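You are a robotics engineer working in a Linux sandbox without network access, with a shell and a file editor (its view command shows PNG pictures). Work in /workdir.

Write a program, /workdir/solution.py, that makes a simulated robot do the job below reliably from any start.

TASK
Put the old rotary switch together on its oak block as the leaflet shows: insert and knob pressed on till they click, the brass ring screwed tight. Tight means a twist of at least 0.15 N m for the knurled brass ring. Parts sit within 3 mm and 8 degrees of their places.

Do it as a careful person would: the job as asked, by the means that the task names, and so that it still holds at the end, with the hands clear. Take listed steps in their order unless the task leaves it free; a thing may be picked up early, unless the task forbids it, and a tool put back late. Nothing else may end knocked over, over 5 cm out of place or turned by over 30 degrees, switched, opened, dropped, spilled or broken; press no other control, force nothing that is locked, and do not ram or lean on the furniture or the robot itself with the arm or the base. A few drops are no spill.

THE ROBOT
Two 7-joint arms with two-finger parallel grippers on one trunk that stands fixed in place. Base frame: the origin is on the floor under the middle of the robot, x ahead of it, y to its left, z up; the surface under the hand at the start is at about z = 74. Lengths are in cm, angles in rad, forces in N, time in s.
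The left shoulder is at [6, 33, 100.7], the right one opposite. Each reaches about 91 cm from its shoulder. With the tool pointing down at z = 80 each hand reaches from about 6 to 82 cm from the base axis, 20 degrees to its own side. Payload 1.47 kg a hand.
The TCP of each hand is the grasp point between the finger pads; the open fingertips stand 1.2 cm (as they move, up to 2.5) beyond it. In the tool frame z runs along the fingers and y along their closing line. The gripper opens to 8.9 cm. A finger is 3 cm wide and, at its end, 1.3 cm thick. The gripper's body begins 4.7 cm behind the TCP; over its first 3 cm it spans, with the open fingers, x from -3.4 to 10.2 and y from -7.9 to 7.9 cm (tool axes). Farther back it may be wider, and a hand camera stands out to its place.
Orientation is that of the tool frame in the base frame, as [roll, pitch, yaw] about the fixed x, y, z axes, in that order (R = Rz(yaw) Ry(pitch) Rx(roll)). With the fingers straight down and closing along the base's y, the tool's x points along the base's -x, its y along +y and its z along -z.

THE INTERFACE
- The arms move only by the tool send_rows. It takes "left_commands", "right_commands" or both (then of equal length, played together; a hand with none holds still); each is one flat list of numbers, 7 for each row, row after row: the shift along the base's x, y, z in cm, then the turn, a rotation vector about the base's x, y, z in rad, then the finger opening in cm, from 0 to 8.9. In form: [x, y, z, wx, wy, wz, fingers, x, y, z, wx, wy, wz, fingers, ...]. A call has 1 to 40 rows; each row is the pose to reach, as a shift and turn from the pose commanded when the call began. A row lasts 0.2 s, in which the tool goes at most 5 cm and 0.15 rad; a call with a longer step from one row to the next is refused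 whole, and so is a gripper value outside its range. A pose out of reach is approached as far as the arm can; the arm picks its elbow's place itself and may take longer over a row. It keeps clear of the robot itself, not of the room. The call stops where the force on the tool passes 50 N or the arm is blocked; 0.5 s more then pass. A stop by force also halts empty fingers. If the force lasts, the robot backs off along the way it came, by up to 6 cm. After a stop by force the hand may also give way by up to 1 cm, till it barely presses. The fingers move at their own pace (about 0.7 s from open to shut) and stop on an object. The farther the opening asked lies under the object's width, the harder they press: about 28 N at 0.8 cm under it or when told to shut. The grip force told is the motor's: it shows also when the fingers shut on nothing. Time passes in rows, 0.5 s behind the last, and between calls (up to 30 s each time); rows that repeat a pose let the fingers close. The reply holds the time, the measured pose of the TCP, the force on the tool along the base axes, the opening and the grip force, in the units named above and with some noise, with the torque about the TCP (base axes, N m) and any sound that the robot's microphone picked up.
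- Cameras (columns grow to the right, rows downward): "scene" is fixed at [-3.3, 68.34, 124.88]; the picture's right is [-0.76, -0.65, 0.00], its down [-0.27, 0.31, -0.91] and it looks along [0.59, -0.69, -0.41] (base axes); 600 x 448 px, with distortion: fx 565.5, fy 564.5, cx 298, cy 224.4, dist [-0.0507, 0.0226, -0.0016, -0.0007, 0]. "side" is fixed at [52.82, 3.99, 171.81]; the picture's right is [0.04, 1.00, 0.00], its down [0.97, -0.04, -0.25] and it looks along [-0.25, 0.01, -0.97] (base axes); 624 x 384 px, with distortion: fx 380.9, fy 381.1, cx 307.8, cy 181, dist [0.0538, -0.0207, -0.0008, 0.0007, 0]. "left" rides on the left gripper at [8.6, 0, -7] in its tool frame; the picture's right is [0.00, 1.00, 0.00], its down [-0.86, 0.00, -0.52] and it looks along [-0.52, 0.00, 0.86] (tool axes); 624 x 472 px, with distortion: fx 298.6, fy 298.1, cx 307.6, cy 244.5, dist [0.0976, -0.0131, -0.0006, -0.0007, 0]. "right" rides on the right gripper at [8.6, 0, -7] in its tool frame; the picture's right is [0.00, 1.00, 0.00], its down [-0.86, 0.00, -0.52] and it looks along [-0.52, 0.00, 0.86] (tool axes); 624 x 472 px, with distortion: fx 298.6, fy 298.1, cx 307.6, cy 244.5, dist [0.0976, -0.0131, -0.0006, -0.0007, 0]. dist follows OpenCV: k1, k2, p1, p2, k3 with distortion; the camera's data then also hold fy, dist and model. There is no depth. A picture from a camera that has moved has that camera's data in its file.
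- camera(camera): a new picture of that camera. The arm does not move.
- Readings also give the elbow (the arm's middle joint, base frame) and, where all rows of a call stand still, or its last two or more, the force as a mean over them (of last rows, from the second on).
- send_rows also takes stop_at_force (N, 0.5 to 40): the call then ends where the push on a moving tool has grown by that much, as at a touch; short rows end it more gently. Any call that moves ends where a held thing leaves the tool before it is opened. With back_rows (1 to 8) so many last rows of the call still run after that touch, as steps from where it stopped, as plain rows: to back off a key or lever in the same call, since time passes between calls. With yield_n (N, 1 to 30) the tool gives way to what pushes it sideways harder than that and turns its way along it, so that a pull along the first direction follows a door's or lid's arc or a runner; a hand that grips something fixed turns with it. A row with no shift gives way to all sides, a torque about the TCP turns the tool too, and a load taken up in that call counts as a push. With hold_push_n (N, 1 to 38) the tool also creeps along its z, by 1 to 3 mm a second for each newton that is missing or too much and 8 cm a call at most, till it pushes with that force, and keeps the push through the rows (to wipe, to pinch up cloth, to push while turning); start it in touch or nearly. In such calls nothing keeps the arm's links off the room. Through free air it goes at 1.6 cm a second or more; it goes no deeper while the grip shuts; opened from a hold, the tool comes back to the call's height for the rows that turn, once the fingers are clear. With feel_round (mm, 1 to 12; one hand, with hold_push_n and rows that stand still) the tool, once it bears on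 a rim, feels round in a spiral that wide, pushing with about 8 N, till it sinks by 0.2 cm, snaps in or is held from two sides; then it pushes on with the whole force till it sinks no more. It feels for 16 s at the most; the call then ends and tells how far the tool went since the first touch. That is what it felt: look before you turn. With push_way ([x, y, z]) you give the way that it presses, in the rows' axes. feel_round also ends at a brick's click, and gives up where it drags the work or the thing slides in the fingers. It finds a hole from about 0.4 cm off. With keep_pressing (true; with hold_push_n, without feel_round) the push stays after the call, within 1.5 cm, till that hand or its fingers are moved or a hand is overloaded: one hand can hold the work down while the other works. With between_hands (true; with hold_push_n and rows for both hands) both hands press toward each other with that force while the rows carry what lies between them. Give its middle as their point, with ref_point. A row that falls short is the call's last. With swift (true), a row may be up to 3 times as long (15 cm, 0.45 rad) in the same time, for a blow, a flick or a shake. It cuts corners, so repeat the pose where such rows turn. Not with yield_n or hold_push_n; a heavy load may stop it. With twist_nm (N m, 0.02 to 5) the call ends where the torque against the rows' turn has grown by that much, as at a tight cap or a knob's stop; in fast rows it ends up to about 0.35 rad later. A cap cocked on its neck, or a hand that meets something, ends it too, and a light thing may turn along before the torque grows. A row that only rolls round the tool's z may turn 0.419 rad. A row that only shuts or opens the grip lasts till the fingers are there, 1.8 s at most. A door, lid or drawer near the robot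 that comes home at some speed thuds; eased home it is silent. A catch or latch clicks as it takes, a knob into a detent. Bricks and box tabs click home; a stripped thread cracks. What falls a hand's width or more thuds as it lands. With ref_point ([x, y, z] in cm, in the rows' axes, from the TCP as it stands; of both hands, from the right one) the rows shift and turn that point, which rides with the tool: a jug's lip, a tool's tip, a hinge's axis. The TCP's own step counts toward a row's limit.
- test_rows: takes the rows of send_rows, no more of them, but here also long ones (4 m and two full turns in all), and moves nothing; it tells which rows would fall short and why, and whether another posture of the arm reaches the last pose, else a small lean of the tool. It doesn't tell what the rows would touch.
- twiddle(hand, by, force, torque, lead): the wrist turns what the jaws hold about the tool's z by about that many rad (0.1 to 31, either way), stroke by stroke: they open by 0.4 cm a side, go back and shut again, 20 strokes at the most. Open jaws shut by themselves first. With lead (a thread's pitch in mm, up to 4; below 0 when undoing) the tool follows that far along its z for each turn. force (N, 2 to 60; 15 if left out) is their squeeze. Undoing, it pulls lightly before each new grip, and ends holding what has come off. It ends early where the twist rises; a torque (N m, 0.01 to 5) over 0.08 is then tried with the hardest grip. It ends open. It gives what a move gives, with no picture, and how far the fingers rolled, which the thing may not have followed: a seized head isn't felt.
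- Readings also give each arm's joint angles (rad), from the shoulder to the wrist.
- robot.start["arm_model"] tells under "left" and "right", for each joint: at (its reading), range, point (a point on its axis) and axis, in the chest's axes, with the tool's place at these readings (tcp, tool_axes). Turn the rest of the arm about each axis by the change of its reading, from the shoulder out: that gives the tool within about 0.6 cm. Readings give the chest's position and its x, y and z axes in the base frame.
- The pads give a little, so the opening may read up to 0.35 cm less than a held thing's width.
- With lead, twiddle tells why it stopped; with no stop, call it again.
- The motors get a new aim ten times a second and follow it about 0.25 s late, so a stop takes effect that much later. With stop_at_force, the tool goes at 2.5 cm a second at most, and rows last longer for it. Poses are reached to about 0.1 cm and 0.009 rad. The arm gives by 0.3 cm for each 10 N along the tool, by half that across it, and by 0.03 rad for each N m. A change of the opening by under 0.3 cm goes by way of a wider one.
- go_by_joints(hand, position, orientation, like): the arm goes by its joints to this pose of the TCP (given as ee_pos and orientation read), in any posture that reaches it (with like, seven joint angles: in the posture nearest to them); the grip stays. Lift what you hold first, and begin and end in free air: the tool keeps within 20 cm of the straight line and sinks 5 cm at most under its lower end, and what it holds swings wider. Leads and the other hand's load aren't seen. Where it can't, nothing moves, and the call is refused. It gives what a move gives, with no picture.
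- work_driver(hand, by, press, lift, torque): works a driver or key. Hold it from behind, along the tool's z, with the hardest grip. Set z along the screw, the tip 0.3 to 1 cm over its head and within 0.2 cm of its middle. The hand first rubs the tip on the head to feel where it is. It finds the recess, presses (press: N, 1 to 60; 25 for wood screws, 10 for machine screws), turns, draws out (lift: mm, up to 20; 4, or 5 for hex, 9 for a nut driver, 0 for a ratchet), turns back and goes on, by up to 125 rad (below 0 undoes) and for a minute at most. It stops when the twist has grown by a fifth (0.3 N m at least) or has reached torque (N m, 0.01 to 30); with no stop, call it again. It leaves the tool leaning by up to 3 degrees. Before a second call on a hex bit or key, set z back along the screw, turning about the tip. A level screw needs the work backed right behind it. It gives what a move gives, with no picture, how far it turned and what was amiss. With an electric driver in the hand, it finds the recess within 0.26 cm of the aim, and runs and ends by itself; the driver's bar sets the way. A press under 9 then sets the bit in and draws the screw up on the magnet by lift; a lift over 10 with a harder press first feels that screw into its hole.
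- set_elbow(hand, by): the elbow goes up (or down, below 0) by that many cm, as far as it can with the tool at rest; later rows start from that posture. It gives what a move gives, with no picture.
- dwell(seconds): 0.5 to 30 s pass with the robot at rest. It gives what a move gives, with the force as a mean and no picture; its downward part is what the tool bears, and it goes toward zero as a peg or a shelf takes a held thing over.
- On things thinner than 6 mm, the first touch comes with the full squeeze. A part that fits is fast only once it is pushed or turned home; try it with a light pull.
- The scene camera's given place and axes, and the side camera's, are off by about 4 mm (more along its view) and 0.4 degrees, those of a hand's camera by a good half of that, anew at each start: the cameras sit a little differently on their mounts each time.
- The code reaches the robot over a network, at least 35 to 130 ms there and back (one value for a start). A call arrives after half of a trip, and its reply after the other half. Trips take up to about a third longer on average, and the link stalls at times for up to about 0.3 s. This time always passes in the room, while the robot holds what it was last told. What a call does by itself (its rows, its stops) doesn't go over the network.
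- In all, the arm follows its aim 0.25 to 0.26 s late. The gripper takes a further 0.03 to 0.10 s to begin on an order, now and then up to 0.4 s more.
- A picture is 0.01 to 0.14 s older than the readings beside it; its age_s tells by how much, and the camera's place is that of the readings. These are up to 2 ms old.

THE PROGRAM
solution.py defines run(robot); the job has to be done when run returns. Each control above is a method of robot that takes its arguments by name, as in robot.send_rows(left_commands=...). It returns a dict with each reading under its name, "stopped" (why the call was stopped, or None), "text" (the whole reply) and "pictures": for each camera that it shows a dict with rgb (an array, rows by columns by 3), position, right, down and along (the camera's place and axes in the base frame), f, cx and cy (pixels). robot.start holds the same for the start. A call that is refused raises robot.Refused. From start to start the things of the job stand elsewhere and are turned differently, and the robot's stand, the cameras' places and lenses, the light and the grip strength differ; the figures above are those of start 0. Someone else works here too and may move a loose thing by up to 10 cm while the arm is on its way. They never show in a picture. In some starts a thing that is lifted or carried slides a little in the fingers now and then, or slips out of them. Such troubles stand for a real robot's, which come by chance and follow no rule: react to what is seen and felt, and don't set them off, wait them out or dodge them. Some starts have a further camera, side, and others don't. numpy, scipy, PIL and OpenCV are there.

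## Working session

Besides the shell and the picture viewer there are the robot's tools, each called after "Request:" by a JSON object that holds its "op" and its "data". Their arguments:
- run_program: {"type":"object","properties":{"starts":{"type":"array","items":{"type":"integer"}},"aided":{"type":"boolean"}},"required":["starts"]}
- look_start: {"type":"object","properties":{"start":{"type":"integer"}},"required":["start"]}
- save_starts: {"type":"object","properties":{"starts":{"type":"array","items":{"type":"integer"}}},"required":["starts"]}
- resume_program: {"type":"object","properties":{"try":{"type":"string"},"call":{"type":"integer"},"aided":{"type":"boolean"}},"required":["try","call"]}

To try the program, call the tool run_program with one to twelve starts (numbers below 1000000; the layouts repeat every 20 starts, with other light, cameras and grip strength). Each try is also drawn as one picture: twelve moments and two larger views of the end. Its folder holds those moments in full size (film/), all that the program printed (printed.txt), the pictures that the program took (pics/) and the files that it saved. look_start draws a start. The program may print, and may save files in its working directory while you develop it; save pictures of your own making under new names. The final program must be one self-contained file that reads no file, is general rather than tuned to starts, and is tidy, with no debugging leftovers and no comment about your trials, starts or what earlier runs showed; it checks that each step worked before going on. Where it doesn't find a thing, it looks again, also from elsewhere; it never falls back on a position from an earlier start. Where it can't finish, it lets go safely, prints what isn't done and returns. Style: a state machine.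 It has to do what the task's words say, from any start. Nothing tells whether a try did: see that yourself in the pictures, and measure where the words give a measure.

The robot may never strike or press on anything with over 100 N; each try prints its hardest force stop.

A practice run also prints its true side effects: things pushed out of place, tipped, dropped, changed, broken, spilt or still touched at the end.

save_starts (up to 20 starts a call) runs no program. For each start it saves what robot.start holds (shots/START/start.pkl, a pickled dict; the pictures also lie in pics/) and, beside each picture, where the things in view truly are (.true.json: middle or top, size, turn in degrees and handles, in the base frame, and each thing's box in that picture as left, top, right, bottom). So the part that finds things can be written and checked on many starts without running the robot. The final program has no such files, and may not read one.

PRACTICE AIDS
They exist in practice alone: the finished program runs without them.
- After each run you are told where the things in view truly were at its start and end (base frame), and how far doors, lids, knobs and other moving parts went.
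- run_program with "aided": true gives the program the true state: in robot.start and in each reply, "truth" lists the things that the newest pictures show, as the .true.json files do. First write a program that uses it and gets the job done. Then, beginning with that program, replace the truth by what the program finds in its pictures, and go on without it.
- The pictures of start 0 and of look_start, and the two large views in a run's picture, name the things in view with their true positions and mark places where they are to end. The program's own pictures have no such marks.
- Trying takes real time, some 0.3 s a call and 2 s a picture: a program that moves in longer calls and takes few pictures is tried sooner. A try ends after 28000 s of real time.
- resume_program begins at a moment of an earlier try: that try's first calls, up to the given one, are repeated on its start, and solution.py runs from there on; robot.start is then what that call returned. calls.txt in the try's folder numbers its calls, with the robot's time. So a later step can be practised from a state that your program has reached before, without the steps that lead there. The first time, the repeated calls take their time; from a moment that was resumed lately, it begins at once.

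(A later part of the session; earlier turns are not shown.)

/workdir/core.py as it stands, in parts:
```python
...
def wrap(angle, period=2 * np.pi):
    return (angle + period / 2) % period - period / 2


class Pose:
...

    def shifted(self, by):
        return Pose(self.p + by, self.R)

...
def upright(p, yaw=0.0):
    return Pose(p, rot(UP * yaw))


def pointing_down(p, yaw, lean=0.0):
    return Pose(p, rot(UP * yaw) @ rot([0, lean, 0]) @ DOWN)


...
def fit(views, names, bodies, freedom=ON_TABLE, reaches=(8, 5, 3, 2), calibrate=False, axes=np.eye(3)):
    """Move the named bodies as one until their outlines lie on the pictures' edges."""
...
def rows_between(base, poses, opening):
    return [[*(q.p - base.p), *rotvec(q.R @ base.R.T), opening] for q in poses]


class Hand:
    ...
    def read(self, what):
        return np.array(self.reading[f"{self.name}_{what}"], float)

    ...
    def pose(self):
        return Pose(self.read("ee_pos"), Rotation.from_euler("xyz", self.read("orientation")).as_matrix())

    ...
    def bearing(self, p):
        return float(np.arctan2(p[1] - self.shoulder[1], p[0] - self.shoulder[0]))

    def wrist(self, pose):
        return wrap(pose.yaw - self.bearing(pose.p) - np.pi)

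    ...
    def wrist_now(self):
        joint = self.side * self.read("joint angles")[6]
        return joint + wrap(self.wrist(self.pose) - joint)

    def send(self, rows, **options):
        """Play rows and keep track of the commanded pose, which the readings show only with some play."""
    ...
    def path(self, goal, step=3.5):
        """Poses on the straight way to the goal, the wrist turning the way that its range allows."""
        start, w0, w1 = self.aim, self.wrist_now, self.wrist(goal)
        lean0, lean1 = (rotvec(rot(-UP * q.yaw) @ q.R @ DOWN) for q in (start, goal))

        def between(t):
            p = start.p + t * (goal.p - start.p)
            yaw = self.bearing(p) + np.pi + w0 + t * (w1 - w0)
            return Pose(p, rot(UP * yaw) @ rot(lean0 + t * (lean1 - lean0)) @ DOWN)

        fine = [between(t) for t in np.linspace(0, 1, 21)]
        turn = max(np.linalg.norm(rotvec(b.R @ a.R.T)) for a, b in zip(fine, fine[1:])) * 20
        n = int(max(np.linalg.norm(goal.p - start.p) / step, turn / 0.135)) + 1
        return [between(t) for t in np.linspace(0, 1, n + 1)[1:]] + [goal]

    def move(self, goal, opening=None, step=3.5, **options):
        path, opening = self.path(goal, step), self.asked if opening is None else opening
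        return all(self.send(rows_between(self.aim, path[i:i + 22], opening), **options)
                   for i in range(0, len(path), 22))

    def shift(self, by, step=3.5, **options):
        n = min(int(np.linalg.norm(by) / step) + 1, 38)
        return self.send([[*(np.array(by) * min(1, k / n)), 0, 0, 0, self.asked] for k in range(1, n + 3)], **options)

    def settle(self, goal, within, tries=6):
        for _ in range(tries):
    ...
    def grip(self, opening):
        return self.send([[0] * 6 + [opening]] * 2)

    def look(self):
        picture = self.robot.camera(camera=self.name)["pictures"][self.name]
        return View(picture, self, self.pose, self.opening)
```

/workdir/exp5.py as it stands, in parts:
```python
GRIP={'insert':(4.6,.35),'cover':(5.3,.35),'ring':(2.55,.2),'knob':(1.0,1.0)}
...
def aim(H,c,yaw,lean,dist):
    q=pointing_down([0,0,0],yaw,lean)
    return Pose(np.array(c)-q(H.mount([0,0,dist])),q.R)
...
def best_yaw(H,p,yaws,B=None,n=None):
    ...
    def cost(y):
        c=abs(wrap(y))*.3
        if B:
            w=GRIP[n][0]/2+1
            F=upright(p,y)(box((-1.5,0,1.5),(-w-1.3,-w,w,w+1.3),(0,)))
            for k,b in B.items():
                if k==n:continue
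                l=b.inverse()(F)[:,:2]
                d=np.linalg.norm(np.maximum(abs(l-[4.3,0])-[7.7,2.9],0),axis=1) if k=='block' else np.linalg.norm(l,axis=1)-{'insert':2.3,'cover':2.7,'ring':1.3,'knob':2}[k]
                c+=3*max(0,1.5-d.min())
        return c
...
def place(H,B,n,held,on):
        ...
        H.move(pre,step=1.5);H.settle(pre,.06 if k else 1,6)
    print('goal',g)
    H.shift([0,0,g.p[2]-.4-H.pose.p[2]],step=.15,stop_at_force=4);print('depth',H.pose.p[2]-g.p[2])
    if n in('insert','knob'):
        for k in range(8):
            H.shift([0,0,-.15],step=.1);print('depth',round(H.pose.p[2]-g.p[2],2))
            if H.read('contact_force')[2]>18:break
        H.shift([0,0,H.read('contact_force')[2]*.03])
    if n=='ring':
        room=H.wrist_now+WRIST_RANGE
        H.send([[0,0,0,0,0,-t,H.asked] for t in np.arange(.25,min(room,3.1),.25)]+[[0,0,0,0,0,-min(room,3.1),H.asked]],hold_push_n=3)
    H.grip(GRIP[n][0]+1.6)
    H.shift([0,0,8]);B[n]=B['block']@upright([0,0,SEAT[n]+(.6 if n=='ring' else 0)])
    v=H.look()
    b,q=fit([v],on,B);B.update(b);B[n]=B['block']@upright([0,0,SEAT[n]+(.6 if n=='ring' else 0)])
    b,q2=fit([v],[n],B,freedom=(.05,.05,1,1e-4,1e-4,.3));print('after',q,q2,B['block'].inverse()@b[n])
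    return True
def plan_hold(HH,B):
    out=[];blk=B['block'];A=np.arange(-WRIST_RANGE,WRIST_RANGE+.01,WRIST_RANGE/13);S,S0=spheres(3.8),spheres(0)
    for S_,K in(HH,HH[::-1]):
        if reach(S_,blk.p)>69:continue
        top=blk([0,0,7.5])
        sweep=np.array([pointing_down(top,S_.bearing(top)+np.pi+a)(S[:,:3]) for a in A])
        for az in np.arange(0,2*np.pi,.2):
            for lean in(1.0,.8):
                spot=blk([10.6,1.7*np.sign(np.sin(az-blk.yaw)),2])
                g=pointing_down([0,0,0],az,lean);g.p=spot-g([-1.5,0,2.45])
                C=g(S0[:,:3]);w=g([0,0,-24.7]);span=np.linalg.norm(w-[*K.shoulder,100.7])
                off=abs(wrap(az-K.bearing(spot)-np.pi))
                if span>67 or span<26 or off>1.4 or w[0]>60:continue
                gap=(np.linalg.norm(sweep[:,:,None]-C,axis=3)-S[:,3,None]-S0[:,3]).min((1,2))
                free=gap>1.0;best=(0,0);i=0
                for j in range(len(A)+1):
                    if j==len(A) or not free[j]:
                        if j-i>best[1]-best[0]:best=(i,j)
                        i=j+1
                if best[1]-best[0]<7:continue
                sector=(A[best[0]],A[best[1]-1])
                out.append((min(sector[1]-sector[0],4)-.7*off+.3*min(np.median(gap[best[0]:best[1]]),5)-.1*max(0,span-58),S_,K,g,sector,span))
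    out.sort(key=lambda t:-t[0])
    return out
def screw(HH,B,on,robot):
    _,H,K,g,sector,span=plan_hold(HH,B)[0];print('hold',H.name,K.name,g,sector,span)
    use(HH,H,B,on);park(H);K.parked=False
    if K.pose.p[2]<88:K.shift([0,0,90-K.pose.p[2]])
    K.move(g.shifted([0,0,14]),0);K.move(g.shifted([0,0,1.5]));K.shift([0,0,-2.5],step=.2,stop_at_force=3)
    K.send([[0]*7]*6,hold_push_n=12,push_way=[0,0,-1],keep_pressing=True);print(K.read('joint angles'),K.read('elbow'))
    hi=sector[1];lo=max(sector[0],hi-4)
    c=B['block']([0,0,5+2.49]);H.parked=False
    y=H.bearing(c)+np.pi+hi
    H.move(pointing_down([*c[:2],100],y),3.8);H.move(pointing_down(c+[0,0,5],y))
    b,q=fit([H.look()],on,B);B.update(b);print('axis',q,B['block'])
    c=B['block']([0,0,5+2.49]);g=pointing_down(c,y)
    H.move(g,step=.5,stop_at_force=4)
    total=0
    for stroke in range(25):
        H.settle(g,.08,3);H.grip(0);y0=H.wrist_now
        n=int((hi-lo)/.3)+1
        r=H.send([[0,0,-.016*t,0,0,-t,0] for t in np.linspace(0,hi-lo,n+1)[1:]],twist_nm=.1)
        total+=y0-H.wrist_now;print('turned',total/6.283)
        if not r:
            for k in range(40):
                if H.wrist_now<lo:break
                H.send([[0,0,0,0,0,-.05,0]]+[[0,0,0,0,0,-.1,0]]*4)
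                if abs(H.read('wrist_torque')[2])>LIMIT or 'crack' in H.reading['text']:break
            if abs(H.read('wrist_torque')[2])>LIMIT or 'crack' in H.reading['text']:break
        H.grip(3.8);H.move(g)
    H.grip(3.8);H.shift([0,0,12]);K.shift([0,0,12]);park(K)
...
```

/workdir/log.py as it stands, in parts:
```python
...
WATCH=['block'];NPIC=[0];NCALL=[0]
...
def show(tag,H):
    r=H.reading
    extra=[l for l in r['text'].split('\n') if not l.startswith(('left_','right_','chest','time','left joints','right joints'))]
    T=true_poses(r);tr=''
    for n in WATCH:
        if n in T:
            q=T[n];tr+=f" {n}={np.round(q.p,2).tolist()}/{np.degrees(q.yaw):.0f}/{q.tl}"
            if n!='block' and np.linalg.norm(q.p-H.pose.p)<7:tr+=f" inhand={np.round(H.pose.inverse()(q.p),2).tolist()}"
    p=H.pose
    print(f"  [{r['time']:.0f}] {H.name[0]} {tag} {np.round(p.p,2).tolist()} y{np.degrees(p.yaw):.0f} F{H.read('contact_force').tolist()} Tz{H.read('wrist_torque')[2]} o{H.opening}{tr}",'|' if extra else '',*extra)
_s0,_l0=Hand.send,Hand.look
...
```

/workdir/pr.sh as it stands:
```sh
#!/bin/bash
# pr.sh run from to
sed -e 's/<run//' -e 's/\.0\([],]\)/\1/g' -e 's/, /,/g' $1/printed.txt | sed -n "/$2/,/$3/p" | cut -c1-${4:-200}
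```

```bash
cd /workdir && ./pr.sh runs/012_start0 "===== ring" "axis" 230 | sed -e 's/block=\[[^]]*\]\/[-0-9]*\/0//' | tail -52
```

```text
===== ring
  [101] l fetch [35.39,10.73,87.95] y-0 F[-0.9,0.3,0.2] Tz-0.02 o6.84  ring=[42.3,6.8,74]/-22/0 
  [102] l fetch [42.44,6.74,87.93] y-0 F[-0.4,-0.4,0.3] Tz-0.04 o4.57  ring=[42.3,6.8,74]/-22/0 
  LOOK v016 fetch
ring above 0.7887323943661971 <[42.306  6.722 74.   ] yaw -22.6 z [ 0. -0.]>
  [104] l fetch [42.13,6.76,82.74] y-0 F[0.4,0,0.4] Tz-0.02 o4.57  ring=[42.3,6.8,74]/-22/0 
  [107] l fetch [42.24,6.81,76.68] y-0 F[-0.5,-0.1,0] Tz-0.02 o4.57  ring=[42.3,6.8,74]/-22/0 inhand=[-0.06,-0.01,2.68] 
  [108] l fetch [42.24,6.81,76.69] y-0 F[0.1,-0.9,-0.7] Tz0.01 o4.57  ring=[42.3,6.8,74]/-22/0 inhand=[-0.06,-0.01,2.69] 
  [109] l fetch [42.33,6.76,76.69] y-0 F[-0.4,-0.4,0.1] Tz-0.02 o4.57  ring=[42.3,6.8,74]/-22/0 inhand=[0.03,0.04,2.69] 
  LOOK v017 fetch
ring at grasp 1.0 <[42.401  6.799 74.   ] yaw -30.8 z [-0.  0.]>
  [111] l fetch [42.32,6.76,76.67] y0 F[-0.7,0,0.9] Tz0.02 o2.59  ring=[42.3,6.8,74]/-22/0 inhand=[0.02,0.04,2.67] 
  LOOK v018 fetch
ring gripped 1.0 <[-0.07  0.03  2.67] yaw 37.3 z [ 0. -0.]>
  [112] l place [42.35,6.7,77.76] y0 F[0.7,0.3,-0.2] Tz0.0 o2.59  ring=[42.4,6.7,75.1]/-22/0 inhand=[-0.05,0,2.66] 
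  [113] l place [42.18,6.69,79.65] y0 F[-0.2,0.8,0.2] Tz-0.02 o2.59  ring=[42.2,6.7,77]/-22/0 inhand=[-0.02,0.01,2.65] 
  [115] l place [42.25,6.78,82.57] y0 F[-0.8,0.5,0.2] Tz0.02 o2.59  ring=[42.3,6.8,79.9]/-22/0 inhand=[-0.05,0.02,2.67] 
  [116] l place [42.07,6.75,85.82] y0 F[-0.4,-0.2,-0.1] Tz0.02 o2.59  ring=[42.1,6.8,83.1]/-22/0 inhand=[-0.03,0.05,2.72] 
  [117] l place [35.3,10.73,86.11] y-0 F[-0.1,-0.1,-0.5] Tz0.01 o2.59  ring=[35.3,10.7,83.4]/-22/0 inhand=[-0,-0.03,2.71] 
  LOOK v019 place
ring inhand 1.0 <[-0.049  0.033  2.648] yaw 36.4 z [0.7 0. ]>
target 0.9770992366412213 <[35.308 10.696 74.   ] yaw -89.3 z [0. 0.]>
  [119] l place [35.28,10.65,84.1] y-0 F[-0.3,0.4,0.5] Tz-0.01 o2.59  ring=[35.3,10.6,81.4]/-22/0 inhand=[-0.02,-0.05,2.7] 
  LOOK v020 place
ring inhand 0.970873786407767 <[-0.021  0.029  2.622] yaw 35.1 z [0.5 0.1]>
target 0.9594202898550724 <[35.293 10.703 74.   ] yaw -89.2 z [0. 0.]>
  [121] l place [35.35,10.71,84.14] y-0 F[0.5,0.6,0.2] Tz0.0 o2.59  ring=[35.4,10.7,81.4]/-22/0 inhand=[-0.05,-0.01,2.74] 
  [122] l place [35.35,10.74,84.02] y-0 F[-0.4,-0.6,-0.8] Tz-0.01 o2.59  ring=[35.4,10.7,81.3]/-22/0 inhand=[-0.05,-0.04,2.72] 
  [123] l place [35.26,10.66,84] y-0 F[-0.1,-0.4,0.6] Tz0.01 o2.59  ring=[35.3,10.6,81.3]/-22/0 inhand=[-0.04,-0.06,2.7] 
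goal <[35.272 10.674 81.322] yaw -0.1 z [0. 0.]>
  [126] l place [35.31,10.63,82.26] y-0 F[-1,0.8,0] Tz0.05 o2.59  ring=[35.3,10.6,79.6]/-22/0 inhand=[0.01,-0.03,2.66] | stopped in row 14 (left hand): the force on the tool changed by as much as was ask
depth 0.9383362692683193
  [127] l place [35.27,10.63,82.23] y-9 F[-1.6,0.9,1.9] Tz0.0 o2.59  ring=[35.3,10.6,79.6]/-31/0 inhand=[-0.04,-0.03,2.63] 
  [128] l place [35.26,10.63,82.11] y-9 F[-0.5,0.1,0.6] Tz-0.01 o4.16  ring=[35.3,10.7,79.3]/-35/0 inhand=[-0.03,0.07,2.81] 
  [130] l place [35.22,10.8,90.18] y-9 F[0.5,-0.7,0.3] Tz-0.03 o4.16  ring=[35.3,10.7,79.3]/-35/0 
  LOOK v021 place
after 0.9863013698630136 0.9746835443037974 <[-2.400e-02 -5.000e-03  5.317e+00] yaw -13.0 z [0. 0.]>
hold left right <[32.619 -0.543 78.586] yaw -153.7 z [43.2 21.3]> (np.float64(-0.8153846153846138),np.float64(2.6500000000000044)) 26.10705820230757
  [132] l park<screw [35.11,10.84,97.06] y-9 F[-0.2,0,0.2] Tz0.02 o4.16  ring=[35.3,10.7,79.3]/-35/0 
  [137] l park<screw [33.73,21.53,100.43] y148 F[-0.8,-0.1,1] Tz0.03 o4.16  ring=[35.3,10.7,79.3]/-35/0 
  [142] l park<screw [32.13,32.34,103.91] y-48 F[0,-0.3,0.3] Tz0.0 o4.16  ring=[35.3,10.7,79.3]/-35/0 
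  [143] l park<screw [32.01,32.9,103.99] y-40 F[0.5,1.2,-0.4] Tz-0.01 o4.16  ring=[35.3,10.7,79.3]/-35/0 
  [148] r screw [32.53,-5.61,94.41] y-176 F[0,-0.2,-0.1] Tz0.0 o0.0  ring=[35.3,10.7,79.3]/-35/0 
  [150] r screw [32.7,-0.45,92.6] y-154 F[0.3,-0.2,0] Tz0.03 o0.0  ring=[35.3,10.7,79.3]/-35/0 
  [152] r screw [32.47,-0.58,80.15] y-154 F[0,0,-1.2] Tz0.02 o0.0  ring=[35.3,10.7,79.3]/-35/0 
  [154] r screw [32.67,-0.5,78.58] y-154 F[-0.6,0.4,-0.6] Tz0.0 o0.0  ring=[35.3,10.7,79.3]/-35/0 | stopped in row 10 (right hand): the force on the tool changed by as much as was asked; the commanded po
  [156] r screw [32.67,-0.52,78.56] y-154 F[-2,-0.8,11] Tz0.0 o0.0  ring=[35.3,10.7,79.3]/-35/0 
[-0.625 -1.346  1.948  2.869 -0.182 -0.773  1.695] [-14.59 -12.05 105.3 ]
  [159] l screw [35.42,10.71,100] y-66 F[0.5,0.1,0] Tz0.01 o3.76  ring=[35.3,10.7,79.3]/-35/0 
  [160] l screw [34.85,10.99,86.31] y-66 F[0.6,0.3,0.6] Tz0.05 o3.76  ring=[35.3,10.7,79.3]/-35/0 
  LOOK v022 screw
axis 0.9797101449275363 <[35.279 10.663 74.   ] yaw -89.5 z [0. 0.]>
```

View /workdir/runs/012_start0/film.png

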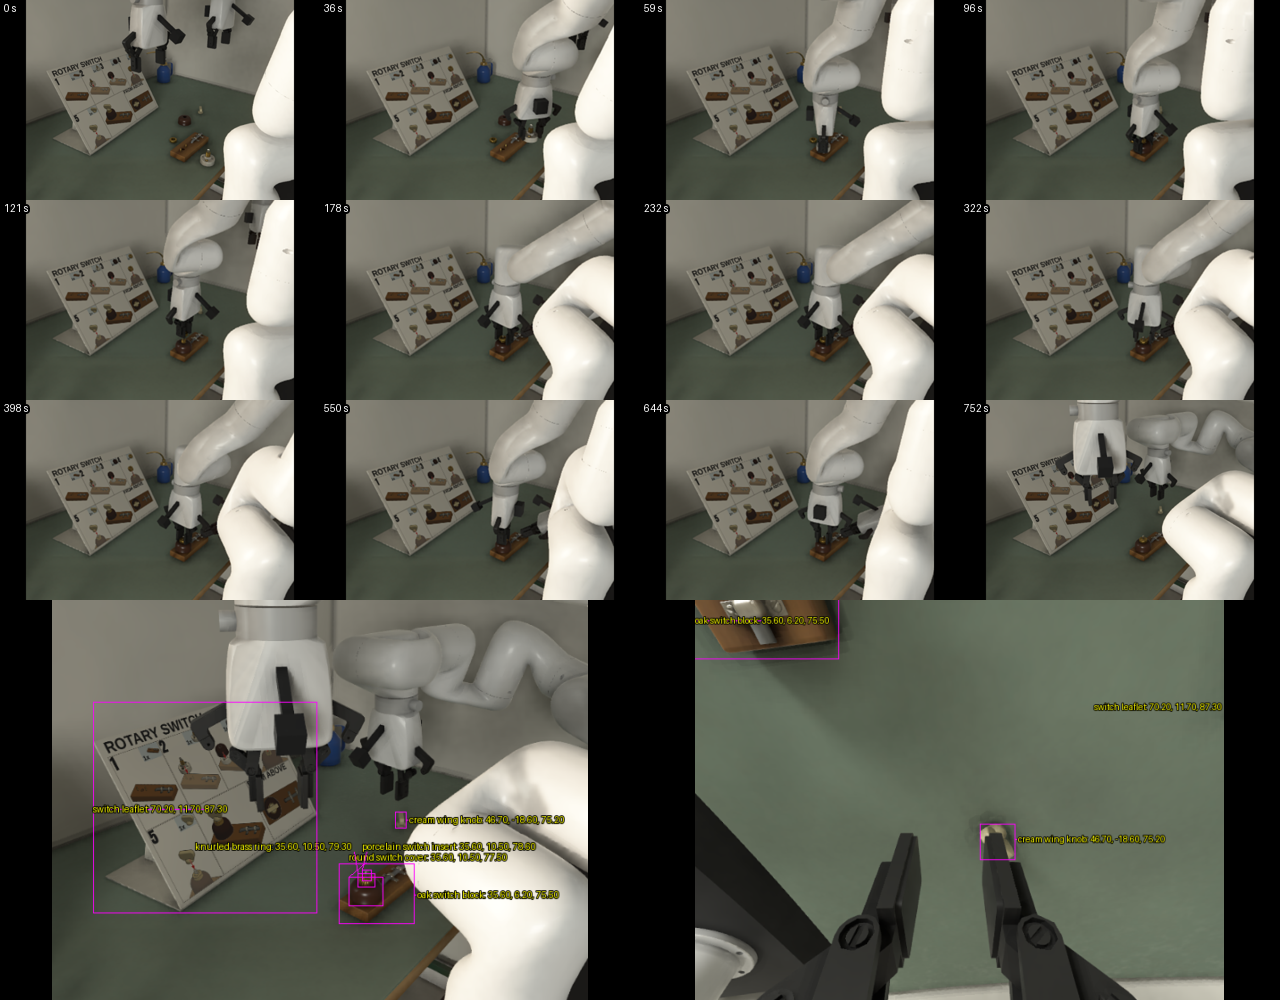

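```bash
cd /workdir && ./pr.sh runs/012_start0 "^axis" "===== knob" 330 | sed -e 's/block=\[\([^]]*\)\]\/\([-0-9]*\)\/0/b\2/' -e 's/inhand=[^ ]*//' -e 's/l screw//' -e 's/stopped in row/SIR/' -e 's/(left hand): //'> tmp/s.txt; wc tmp/s.txt; head -42 tmp/s.txt | cut -c1-190; grep -n turned tmp/s.txt | tr '\n' ' '; grep -n -m3 hardest tmp/s.txt; grep -n heard tmp/s.txt | cut -c1-200
```

```text
  326  2697 31273 tmp/s.txt
axis 0.9797101449275363 <[35.279 10.663 74.   ] yaw -89.5 z [0. 0.]>
  [164]  [35.63,10.42,81.78] y-66 F[-0.1,0.8,-0.5] Tz-0.04 o3.76 b-89 ring=[35.3,10.7,79.3]/-35/0  
  [165]  [35.6,10.41,81.7] y-66 F[-0.2,-0.2,-0.6] Tz0.0 o3.76 b-89 ring=[35.3,10.7,79.3]/-35/0  
  [166]  [35.42,10.56,81.48] y-66 F[-0.1,0.2,0.4] Tz-0.04 o3.76 b-89 ring=[35.3,10.7,79.3]/-35/0  
  [167]  [35.42,10.56,81.48] y-66 F[0,0.4,-1.1] Tz0.0 o3.76 b-89 ring=[35.3,10.7,79.3]/-35/0  
  [168]  [35.31,10.52,81.5] y-66 F[0.5,0.7,0.4] Tz0.02 o2.59 b-89 ring=[35.2,10.7,79.3]/-34/0  | heard: pop
  [171]  [35.5,10.72,81.46] y96 F[1.3,8.1,4.5] Tz0.02 o2.59 b-90 ring=[35.5,10.5,79.2]/127/2  
turned 0.5526688473518334
  [173]  [35.5,10.72,81.5] y96 F[0.2,0.3,0.5] Tz0.01 o3.77 b-90 ring=[35.6,10.6,79.4]/127/0  
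  [178]  [35.3,10.5,81.55] y-96 F[-0.5,0,-0.1] Tz0.02 o3.77 b-90 ring=[35.6,10.6,79.4]/127/0  
  [180]  [35.18,10.58,81.47] y-65 F[-0.1,-0.3,0.4] Tz-0.02 o3.77 b-90 ring=[35.6,10.6,79.4]/127/0  
  [181]  [35.18,10.59,81.47] y-66 F[0.5,-0.1,-0.3] Tz0.0 o3.77 b-90 ring=[35.6,10.6,79.4]/127/0  
  [182]  [35.24,10.7,81.48] y-66 F[0.1,-0.2,0.1] Tz-0.02 o3.77 b-90 ring=[35.6,10.6,79.4]/127/0  
  [183]  [35.27,10.71,81.52] y-66 F[0.6,0.7,1.7] Tz-0.02 o2.58 b-90 ring=[35.4,10.5,79.3]/128/3  
  [186]  [35.33,10.67,81.43] y96 F[0.6,-0.1,1.3] Tz0.01 o2.51 b-89 ring=[35.3,10.9,79.2]/-70/3  
turned 1.104180484965513
  [187]  [35.31,10.65,81.45] y96 F[0.5,-0.4,-0.4] Tz0.0 o3.84 b-89 ring=[35.3,10.7,79.3]/-70/0  
  [192]  [35.26,10.55,81.44] y-96 F[-0.3,-0.1,-0.1] Tz-0.03 o3.84 b-89 ring=[35.3,10.7,79.3]/-70/0  
  [194]  [35.23,10.74,81.52] y-66 F[-0.8,-0.5,-0.1] Tz0.02 o3.84 b-89 ring=[35.3,10.7,79.3]/-70/0  
  [195]  [35.23,10.74,81.52] y-66 F[0.2,0,-0.2] Tz0.0 o3.84 b-89 ring=[35.3,10.7,79.3]/-70/0  
  [196]  [35.29,10.66,81.5] y-65 F[-0.3,-0.3,-0.2] Tz0.0 o3.84 b-89 ring=[35.3,10.7,79.3]/-70/0  
  [197]  [35.38,10.73,81.51] y-65 F[-1,0,-0.3] Tz0.02 o2.6 b-89 ring=[35.4,10.7,79.3]/-68/1  
  [200]  [35.29,10.58,81.38] y95 F[-2.3,2.6,3.7] Tz0.01 o2.6 b-89 ring=[35.3,10.6,79.2]/92/2  
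turned 1.657145135057003
  [202]  [35.27,10.58,81.4] y95 F[0.7,-0.6,0.5] Tz-0.01 o3.77 b-89 ring=[35.3,10.7,79.3]/92/0  
  [207]  [35.31,10.51,81.53] y-96 F[0.1,0,-0.2] Tz0.05 o3.77 b-89 ring=[35.3,10.7,79.3]/92/0  
  [209]  [35.28,10.63,81.39] y-65 F[-0.5,0.8,0.4] Tz0.0 o3.77 b-89 ring=[35.3,10.7,79.3]/92/0  
  [210]  [35.27,10.63,81.4] y-65 F[0.1,-1.1,0.5] Tz0.02 o2.55 b-89 ring=[35.3,10.6,79.2]/92/0  
  [213]  [35.29,10.74,81.36] y96 F[-0.6,-0.6,-0.7] Tz-0.01 o2.55 b-89 ring=[35.3,10.7,79.2]/-106/0  
turned 2.208426785033685
  [214]  [35.28,10.74,81.36] y96 F[0,0.5,0.7] Tz0.02 o3.79 b-89 ring=[35.3,10.7,79.2]/-106/0  
  [220]  [35.28,10.74,81.45] y-96 F[-0.6,-0.6,-0.5] Tz-0.04 o3.79 b-89 ring=[35.3,10.7,79.2]/-106/0  
  [221]  [35.28,10.63,81.54] y-66 F[0.2,0.2,-0.6] Tz0.01 o3.79 b-89 ring=[35.3,10.7,79.2]/-106/0  
  [223]  [35.27,10.63,81.56] y-66 F[-0.5,0.1,0.7] Tz-0.01 o2.54 b-89 ring=[35.2,10.7,79.2]/-105/1  
  [226]  [35.28,10.59,81.49] y96 F[-1.2,1.3,1] Tz0.02 o2.54 b-89 ring=[35.3,10.5,79]/54/3  
turned 2.759806199702608
  [227]  [35.27,10.59,81.5] y96 F[0.6,0.1,-0.6] Tz0.01 o3.74 b-89 ring=[35.3,10.7,79.1]/54/0  
  [232]  [35.24,10.72,81.45] y-96 F[0.3,0.6,0] Tz-0.03 o3.74 b-89 ring=[35.3,10.7,79.1]/54/0  
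  [234]  [35.32,10.59,81.57] y-66 F[-1.1,0,0.1] Tz0.04 o3.74 b-89 ring=[35.3,10.7,79.1]/54/0  
  [235]  [35.29,10.72,81.55] y-66 F[-0.5,0.2,-0.5] Tz0.02 o3.74 b-89 ring=[35.3,10.7,79.1]/54/0  
  [236]  [35.26,10.71,81.57] y-66 F[-0.3,0,0.2] Tz0.0 o2.63 b-89 ring=[35.3,10.7,79.1]/55/0  
  [239]  [35.27,10.72,81.4] y96 F[-1.3,-1,2.2] Tz0.03 o2.63 b-89 ring=[35.3,10.7,79]/-144/0  
8:turned 0.5526688473518334 16:turned 1.104180484965513 24:turned 1.657145135057003 30:turned 2.208426785033685 36:turned 2.759806199702608 43:turned 3.311354980200106 49:turned 3.8635218699377147 58:turned 4.416216840117162 65:turned 4.96839581859312 73:turned 5.51985730095484 79:turned 6.027160293661601 89:turned 6.033877842892117 130:turned 6.053402789522092 171:turned 6.085791452600349 210:turned 6.1333181947795 248:turned 6.147779936865817 289:turned 6.160742682757187 325:  [724] r park<screw [31.94,-32.11,103.78] y44 F[0.5,0.2,-0.1] Tz0.0 o0.0 b-91 ring=[35.6,10.5,78.8]/-72/0 | the right forearm leant on something,up to 49 N hardest press of base,trunk or arm so far: 49 N stops so far: 1 SIR 5 (right hand): the arm was blocked; the commanded pose is now the meas
6:  [168]  [35.31,10.52,81.5] y-66 F[0.5,0.7,0.4] Tz0.02 o2.59 b-89 ring=[35.2,10.7,79.3]/-34/0  | heard: pop
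48:  [251]  [35.27,10.76,81.46] y96 F[1.3,4.3,5] Tz0.04 o2.51 b-89 ring=[35.3,10.7,78.9]/20/0  | heard: snap
57:  [267]  [35.29,10.66,81.51] y96 F[-2.3,2.5,2.8] Tz0.02 o2.6 b-89 ring=[35.3,10.7,78.8]/-180/0  | heard: pop
63:  [278]  [35.31,10.65,81.44] y-65 F[-0.5,1.1,0.6] Tz0.0 o2.59 b-89 ring=[35.3,10.7,78.9]/-180/0  | heard: snap
64:  [281]  [35.34,10.69,81.38] y96 F[-0.4,0.2,-0.7] Tz-0.01 o2.55 b-89 ring=[35.3,10.7,78.8]/-17/0  | heard: pop
72:  [295]  [35.3,10.73,81.45] y96 F[1.3,-0.2,0.6] Tz0.06 o2.55 b-89 ring=[35.3,10.7,78.8]/144/0  | heard: snap
97:  [337]  [35.33,10.67,81.5] y-113 F[0.4,0.6,-0.9] Tz0.16 o2.61 b-89 ring=[35.4,10.7,78.7]/-53/0  | heard: pop
```

```bash
cd /workdir && sed -n 77,135p tmp/s.txt | cut -c1-130 | sed -e 's/^ *\[[0-9]*\] *//'; sed -n 318,326p tmp/s.txt | cut -c1-200
```

```text
[35.28,10.69,81.54] y-66 F[0.9,0,0] Tz0.01 o2.62 b-89 ring=[35.3,10.7,78.8]/144/0  
[35.29,10.7,81.47] y112 F[1.4,0.2,-0.5] Tz-0.01 o2.53 b-89 ring=[35.3,10.7,78.7]/-26/0  | SIR 12 the torque grew by the a
turned 6.027160293661601
[35.26,10.71,81.47] y106 F[2.8,0.5,0] Tz0.05 o2.53 b-89 ring=[35.2,10.7,78.7]/-30/0  
[35.27,10.71,81.47] y101 F[-0.5,2.2,1.6] Tz0.1 o2.53 b-89 ring=[35.3,10.7,78.7]/-35/0  
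[35.28,10.69,81.47] y95 F[-0.8,1.3,3.1] Tz0.09 o2.53 b-89 ring=[35.3,10.7,78.7]/-40/0  
[35.23,10.71,81.37] y95 F[0.6,-0.2,0.8] Tz0.01 o3.86 b-89 ring=[35.3,10.7,78.7]/-40/0  
[35.27,10.75,81.58] y-96 F[0.4,1,0.8] Tz0.01 o3.86 b-89 ring=[35.3,10.7,78.7]/-40/0  
[35.36,10.67,81.55] y-66 F[-1,0.3,-0.8] Tz0.01 o3.86 b-89 ring=[35.3,10.7,78.7]/-40/0  
[35.33,10.68,81.54] y-65 F[-0.4,-0.4,0.3] Tz-0.01 o3.86 b-89 ring=[35.3,10.7,78.7]/-40/0  
[35.31,10.67,81.55] y-65 F[0.6,-1.4,-0.1] Tz0.01 o2.59 b-89 ring=[35.3,10.7,78.7]/-40/0  
[35.27,10.71,81.55] y-68 F[0.4,1.6,-0.5] Tz-0.03 o2.58 b-89 ring=[35.2,10.7,78.7]/-44/0  | SIR 2 the torque grew by the a
turned 6.033877842892117
[35.35,10.6,81.56] y-73 F[-1.1,-0.8,2] Tz0.18 o2.59 b-89 ring=[35.3,10.7,78.7]/-46/0  
[35.33,10.61,81.55] y-79 F[-2.9,-0.2,3.8] Tz0.09 o2.59 b-89 ring=[35.3,10.7,78.7]/-46/0  
[35.32,10.65,81.53] y-85 F[-3.2,-1.9,3] Tz0.07 o2.57 b-89 ring=[35.3,10.7,78.7]/-46/0  
[35.33,10.65,81.52] y-91 F[-2.3,0.2,2.8] Tz0.15 o2.51 b-89 ring=[35.3,10.7,78.7]/-46/0  
[35.36,10.69,81.51] y-96 F[-2,-3.1,0.5] Tz0.2 o2.51 b-89 ring=[35.4,10.7,78.7]/-48/0  
[35.36,10.72,81.5] y-102 F[0.4,-0.2,0.4] Tz0.24 o2.58 b-89 ring=[35.4,10.7,78.7]/-53/0  
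[35.34,10.63,81.49] y-108 F[0.4,-1.7,0.2] Tz0.16 o2.61 b-89 ring=[35.4,10.7,78.7]/-53/0  
[35.33,10.67,81.5] y-113 F[0.4,0.6,-0.9] Tz0.16 o2.61 b-89 ring=[35.4,10.7,78.7]/-53/0  | heard: pop
[35.33,10.69,81.51] y-119 F[1,0.3,-0.2] Tz0.06 o2.61 b-89 ring=[35.4,10.7,78.7]/-53/0  
[35.28,10.65,81.6] y-125 F[0.4,-0.9,1.8] Tz0.0 o2.52 b-89 ring=[35.3,10.7,78.8]/-53/1  
[35.29,10.66,81.6] y-130 F[1.5,-0.1,0.3] Tz0.21 o2.52 b-89 ring=[35.3,10.7,78.8]/-54/0  
[35.25,10.64,81.61] y-136 F[2.3,0.9,1.1] Tz0.2 o2.56 b-89 ring=[35.3,10.7,78.8]/-54/1  
[35.29,10.65,81.62] y-142 F[-0.7,-0.1,0] Tz0.13 o2.59 b-89 ring=[35.4,10.7,78.8]/-54/0  
[35.3,10.63,81.58] y-148 F[-1,0.5,2.9] Tz0.11 o2.59 b-89 ring=[35.4,10.7,78.8]/-54/1  
[35.28,10.64,81.59] y-154 F[-0.2,0.1,0.2] Tz0.03 o2.54 b-89 ring=[35.4,10.7,78.8]/-54/1  
[35.3,10.61,81.56] y-159 F[1.3,1.3,1.2] Tz0.12 o2.53 b-89 ring=[35.4,10.7,78.8]/-54/1  
[35.28,10.63,81.58] y-165 F[1.6,-0.4,0.3] Tz0.27 o2.53 b-89 ring=[35.4,10.7,78.8]/-55/1  
[35.31,10.67,81.58] y-170 F[0.5,-0.2,-0.6] Tz0.22 o2.64 b-89 ring=[35.4,10.7,78.8]/-55/1  
[35.3,10.65,81.58] y-176 F[-0.9,1.6,-0.3] Tz0.17 o2.64 b-89 ring=[35.4,10.7,78.8]/-55/1  
[35.39,10.66,81.61] y178 F[-0.3,-0.5,0.5] Tz0.07 o2.56 b-89 ring=[35.4,10.7,78.8]/-55/1  
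[35.36,10.66,81.61] y172 F[-0.2,-0.1,1.1] Tz0.1 o2.51 b-89 ring=[35.4,10.7,78.8]/-55/1  
[35.41,10.66,81.59] y167 F[0.6,0.1,2.3] Tz0.2 o2.51 b-89 ring=[35.4,10.7,78.8]/-56/1  
[35.38,10.67,81.57] y161 F[-0.3,-0.1,-0.2] Tz0.22 o2.54 b-89 ring=[35.4,10.7,78.8]/-56/1  
[35.33,10.67,81.6] y155 F[1,0.4,0.7] Tz0.18 o2.61 b-89 ring=[35.4,10.7,78.8]/-56/0  
[35.32,10.69,81.6] y149 F[-0.8,0.3,0.7] Tz0.06 o2.61 b-89 ring=[35.4,10.7,78.8]/-56/0  
[35.32,10.69,81.57] y143 F[0.5,0.1,2.3] Tz0.01 o2.58 b-89 ring=[35.4,10.7,78.8]/-56/0  
[35.34,10.7,81.55] y138 F[0.4,-0.7,2.8] Tz0.14 o2.5 b-89 ring=[35.4,10.7,78.8]/-56/0  
[35.3,10.8,81.56] y132 F[0.4,1.2,-0.2] Tz0.25 o2.55 b-90 ring=[35.4,10.7,78.8]/-57/0  
[35.36,10.73,81.55] y126 F[0.6,0.7,0.3] Tz0.18 o2.61 b-90 ring=[35.4,10.7,78.8]/-57/0  
[35.33,10.73,81.57] y121 F[2,1.6,0.6] Tz0.12 o2.61 b-90 ring=[35.4,10.7,78.8]/-57/1  
[35.27,10.74,81.63] y115 F[2.4,1.3,-0.2] Tz0.05 o2.55 b-89 ring=[35.3,10.6,78.8]/-56/2  
[35.31,10.69,81.62] y109 F[0.9,-0.4,-0.4] Tz0.1 o2.54 b-89 ring=[35.3,10.6,78.8]/-57/2  
[35.29,10.76,81.64] y104 F[3.1,1.1,0.2] Tz0.28 o2.6 b-89 ring=[35.3,10.6,78.8]/-57/2  
[35.32,10.68,81.62] y98 F[2.2,0.8,-0.5] Tz0.17 o2.57 b-89 ring=[35.3,10.6,78.8]/-57/2  
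[35.35,10.65,81.57] y92 F[1,-0.4,3.4] Tz0.15 o2.57 b-89 ring=[35.4,10.6,78.8]/-57/1  
[35.34,10.67,81.49] y92 F[-0.4,0,0.8] Tz0.01 o3.82 b-89 ring=[35.4,10.7,78.8]/-56/0  
[35.26,10.68,81.52] y-103 F[-0.5,0.3,0.3] Tz0.01 o3.82 b-89 ring=[35.4,10.7,78.8]/-56/0  
[35.28,10.6,81.47] y-66 F[-0.3,-0.3,1] Tz-0.01 o3.82 b-89 ring=[35.4,10.7,78.8]/-56/0  
[35.3,10.61,81.51] y-66 F[0.6,0.1,0.6] Tz0.0 o2.54 b-89 ring=[35.3,10.7,78.8]/-55/2  
[35.21,10.71,81.52] y-73 F[-0.5,1.2,-0.1] Tz0.0 o2.53 b-89 ring=[35.2,10.7,78.8]/-55/1  | SIR 2 the torque grew by the am
turned 6.053402789522092
[35.33,10.7,81.52] y-78 F[1.5,0.3,-0.1] Tz0.29 o2.59 b-89 ring=[35.3,10.6,78.8]/-58/1  
[35.32,10.67,81.52] y-84 F[2.6,0.7,0.5] Tz0.18 o2.61 b-89 ring=[35.3,10.6,78.8]/-58/1  
[35.32,10.66,81.53] y-90 F[-0.3,1.6,0] Tz0.09 o2.61 b-89 ring=[35.3,10.6,78.8]/-58/1  
[35.32,10.62,81.52] y-96 F[0.8,-1.1,0.5] Tz0.04 o2.56 b-89 ring=[35.3,10.6,78.8]/-58/1  
[35.35,10.7,81.52] y-101 F[-0.6,-0.4,1] Tz0.13 o2.53 b-89 ring=[35.4,10.7,78.8]/-58/0  
  [707]  [35.29,10.81,81.52] y124 F[1.1,-0.2,-0.2] Tz0.14 o2.52 b-90 ring=[35.5,10.5,78.8]/-71/1  
  [709]  [35.33,10.85,81.59] y119 F[3.3,2.5,-0.1] Tz0.31 o2.56 b-91 ring=[35.6,10.5,78.8]/-72/1  
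  [710]  [35.24,10.72,81.7] y119 F[0,-1.4,-0.4] Tz0.0 o3.83 b-91 ring=[35.6,10.5,78.8]/-72/0  
  [712]  [35.45,10.42,93.8] y119 F[-0.2,0.1,-0.4] Tz0.01 o3.83 b-91 ring=[35.6,10.5,78.8]/-72/0 
  [715] r screw [32.66,-0.58,89.98] y-154 F[1.5,0.1,0.8] Tz-0.01 o0.0 b-91 ring=[35.6,10.5,78.8]/-72/0 
  [716] r park<screw [32.68,-0.78,97.02] y-154 F[-0.8,-0.4,0.1] Tz-0.02 o0.0 b-91 ring=[35.6,10.5,78.8]/-72/0 
  [721] r park<screw [31.82,-27.91,102.67] y69 F[-0.4,-0.2,-0.2] Tz0.01 o0.0 b-91 ring=[35.6,10.5,78.8]/-72/0 
  [724] r park<screw [31.94,-32.11,103.78] y44 F[0.5,0.2,-0.1] Tz0.0 o0.0 b-91 ring=[35.6,10.5,78.8]/-72/0 | the right forearm leant on something,up to 49 N hardest press of base,trunk or arm so far: 
===== knob
```

```bash
cd /workdir && python - <<'E'
s=open('core.py').read()
s=s.replace("start, w0, w1 = self.aim, self.wrist_now, self.wrist(goal)","start, w0, w1 = self.aim, self.wrist_now, self.wrist(goal)")
s=s.replace("return joint + wrap(self.wrist(self.pose) - joint)","return joint + wrap(self.wrist(self.aim) - joint)")
a=s.index('    def move(');b=s.index('    def shift')
s=s[:a]+'''    def move(self, goal, opening=None, step=3.5, **options):
        for _ in range(6):
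            path = self.path(goal, step)
            if not self.send(rows_between(self.aim, path[:22], self.asked if opening is None else opening), **options):
                return False
            if len(path) <= 23:
                break
        return np.linalg.norm(self.pose.p - goal.p) < 0.8

'''+s[b:]
open('core.py','w').write(s)
s=open('log.py').read()
s=s.replace('''o{H.opening}{tr}"''','''o{H.opening} E{np.round(H.read('elbow')).astype(int).tolist()} j{H.read('joint angles')[6]:.1f}{tr}"''')
open('log.py','w').write(s)
s=open('exp5.py').read()
a=s.index('def plan_hold');b=s.index('LIMIT=')
s=s[:a]+'''def screw(H,B,on,robot):
    hi,lo=2.1,-2.1;WATCH[1:]=['insert','ring']
    c=B['block']([0,0,5+2.49]);y=H.bearing(c)+np.pi+hi
    H.move(pointing_down(c+[0,0,4],y),3.8)
    b,q=fit([H.look()],on,B);B.update(b);print('axis',q,B['block'])
    c=B['block']([0,0,5+2.49]);g=pointing_down(c,y)
    H.move(g,step=.5,stop_at_force=4)
    total=0
    for stroke in range(14):
        H.grip(0);y0=H.wrist_now
        n=int((hi-lo)/.25)+1
        r=H.send([[0]*7]*3+[[0,0,0,0,0,-t,0] for t in np.linspace(0,hi-lo,n+1)[1:]],twist_nm=.1,hold_push_n=7)
        total+=y0-H.wrist_now;print('turned',total/6.283)
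        H.grip(3.8)
        if not r and total>25:break
        H.move(g)
    B['ring']=B['block']@upright([0,0,4.7])
    for push in(10,13,16):
        H.move(pointing_down(c+[0,0,3],H.bearing(c)+np.pi+1.5))
        b,q=fit([H.look()],on,B,reaches=(14,10,6,4,2),freedom=(.3,.3,1e-4,1e-4,1e-4,1));B.update(b);print('axis',q,B['block'])
        c=B['block']([0,0,5.15+2.49]);g=pointing_down(c,H.aim.yaw)
        H.move(g,step=.5,stop_at_force=4);H.grip(0)
        H.send([[0]*7]*6,hold_push_n=push)
        for k in range(9):
            H.send([[0,0,0,0,0,-.04,0]]+[[0,0,0,0,0,-.08,0]]*3,hold_push_n=push)
        H.grip(3.8)
    H.shift([0,0,8])
'''+s[b:]
s=s.replace("screw(HH,B,on,robot)","screw(H,B,on,robot)")
a=s.index("    if n=='ring':\n        room");b=s.index("    H.grip(GRIP[n][0]+1.6)")
s=s[:a]+s[b:]
s=s.replace("c=abs(wrap(y))*.3","c=abs(wrap(y))*.3+2*max(0,abs(H.wrist(pointing_down(p,y)))-2.1)")
open('exp5.py','w').write(s)
E
cat core.py log.py exp5.py > solution.py
```

```text
(no output)
```

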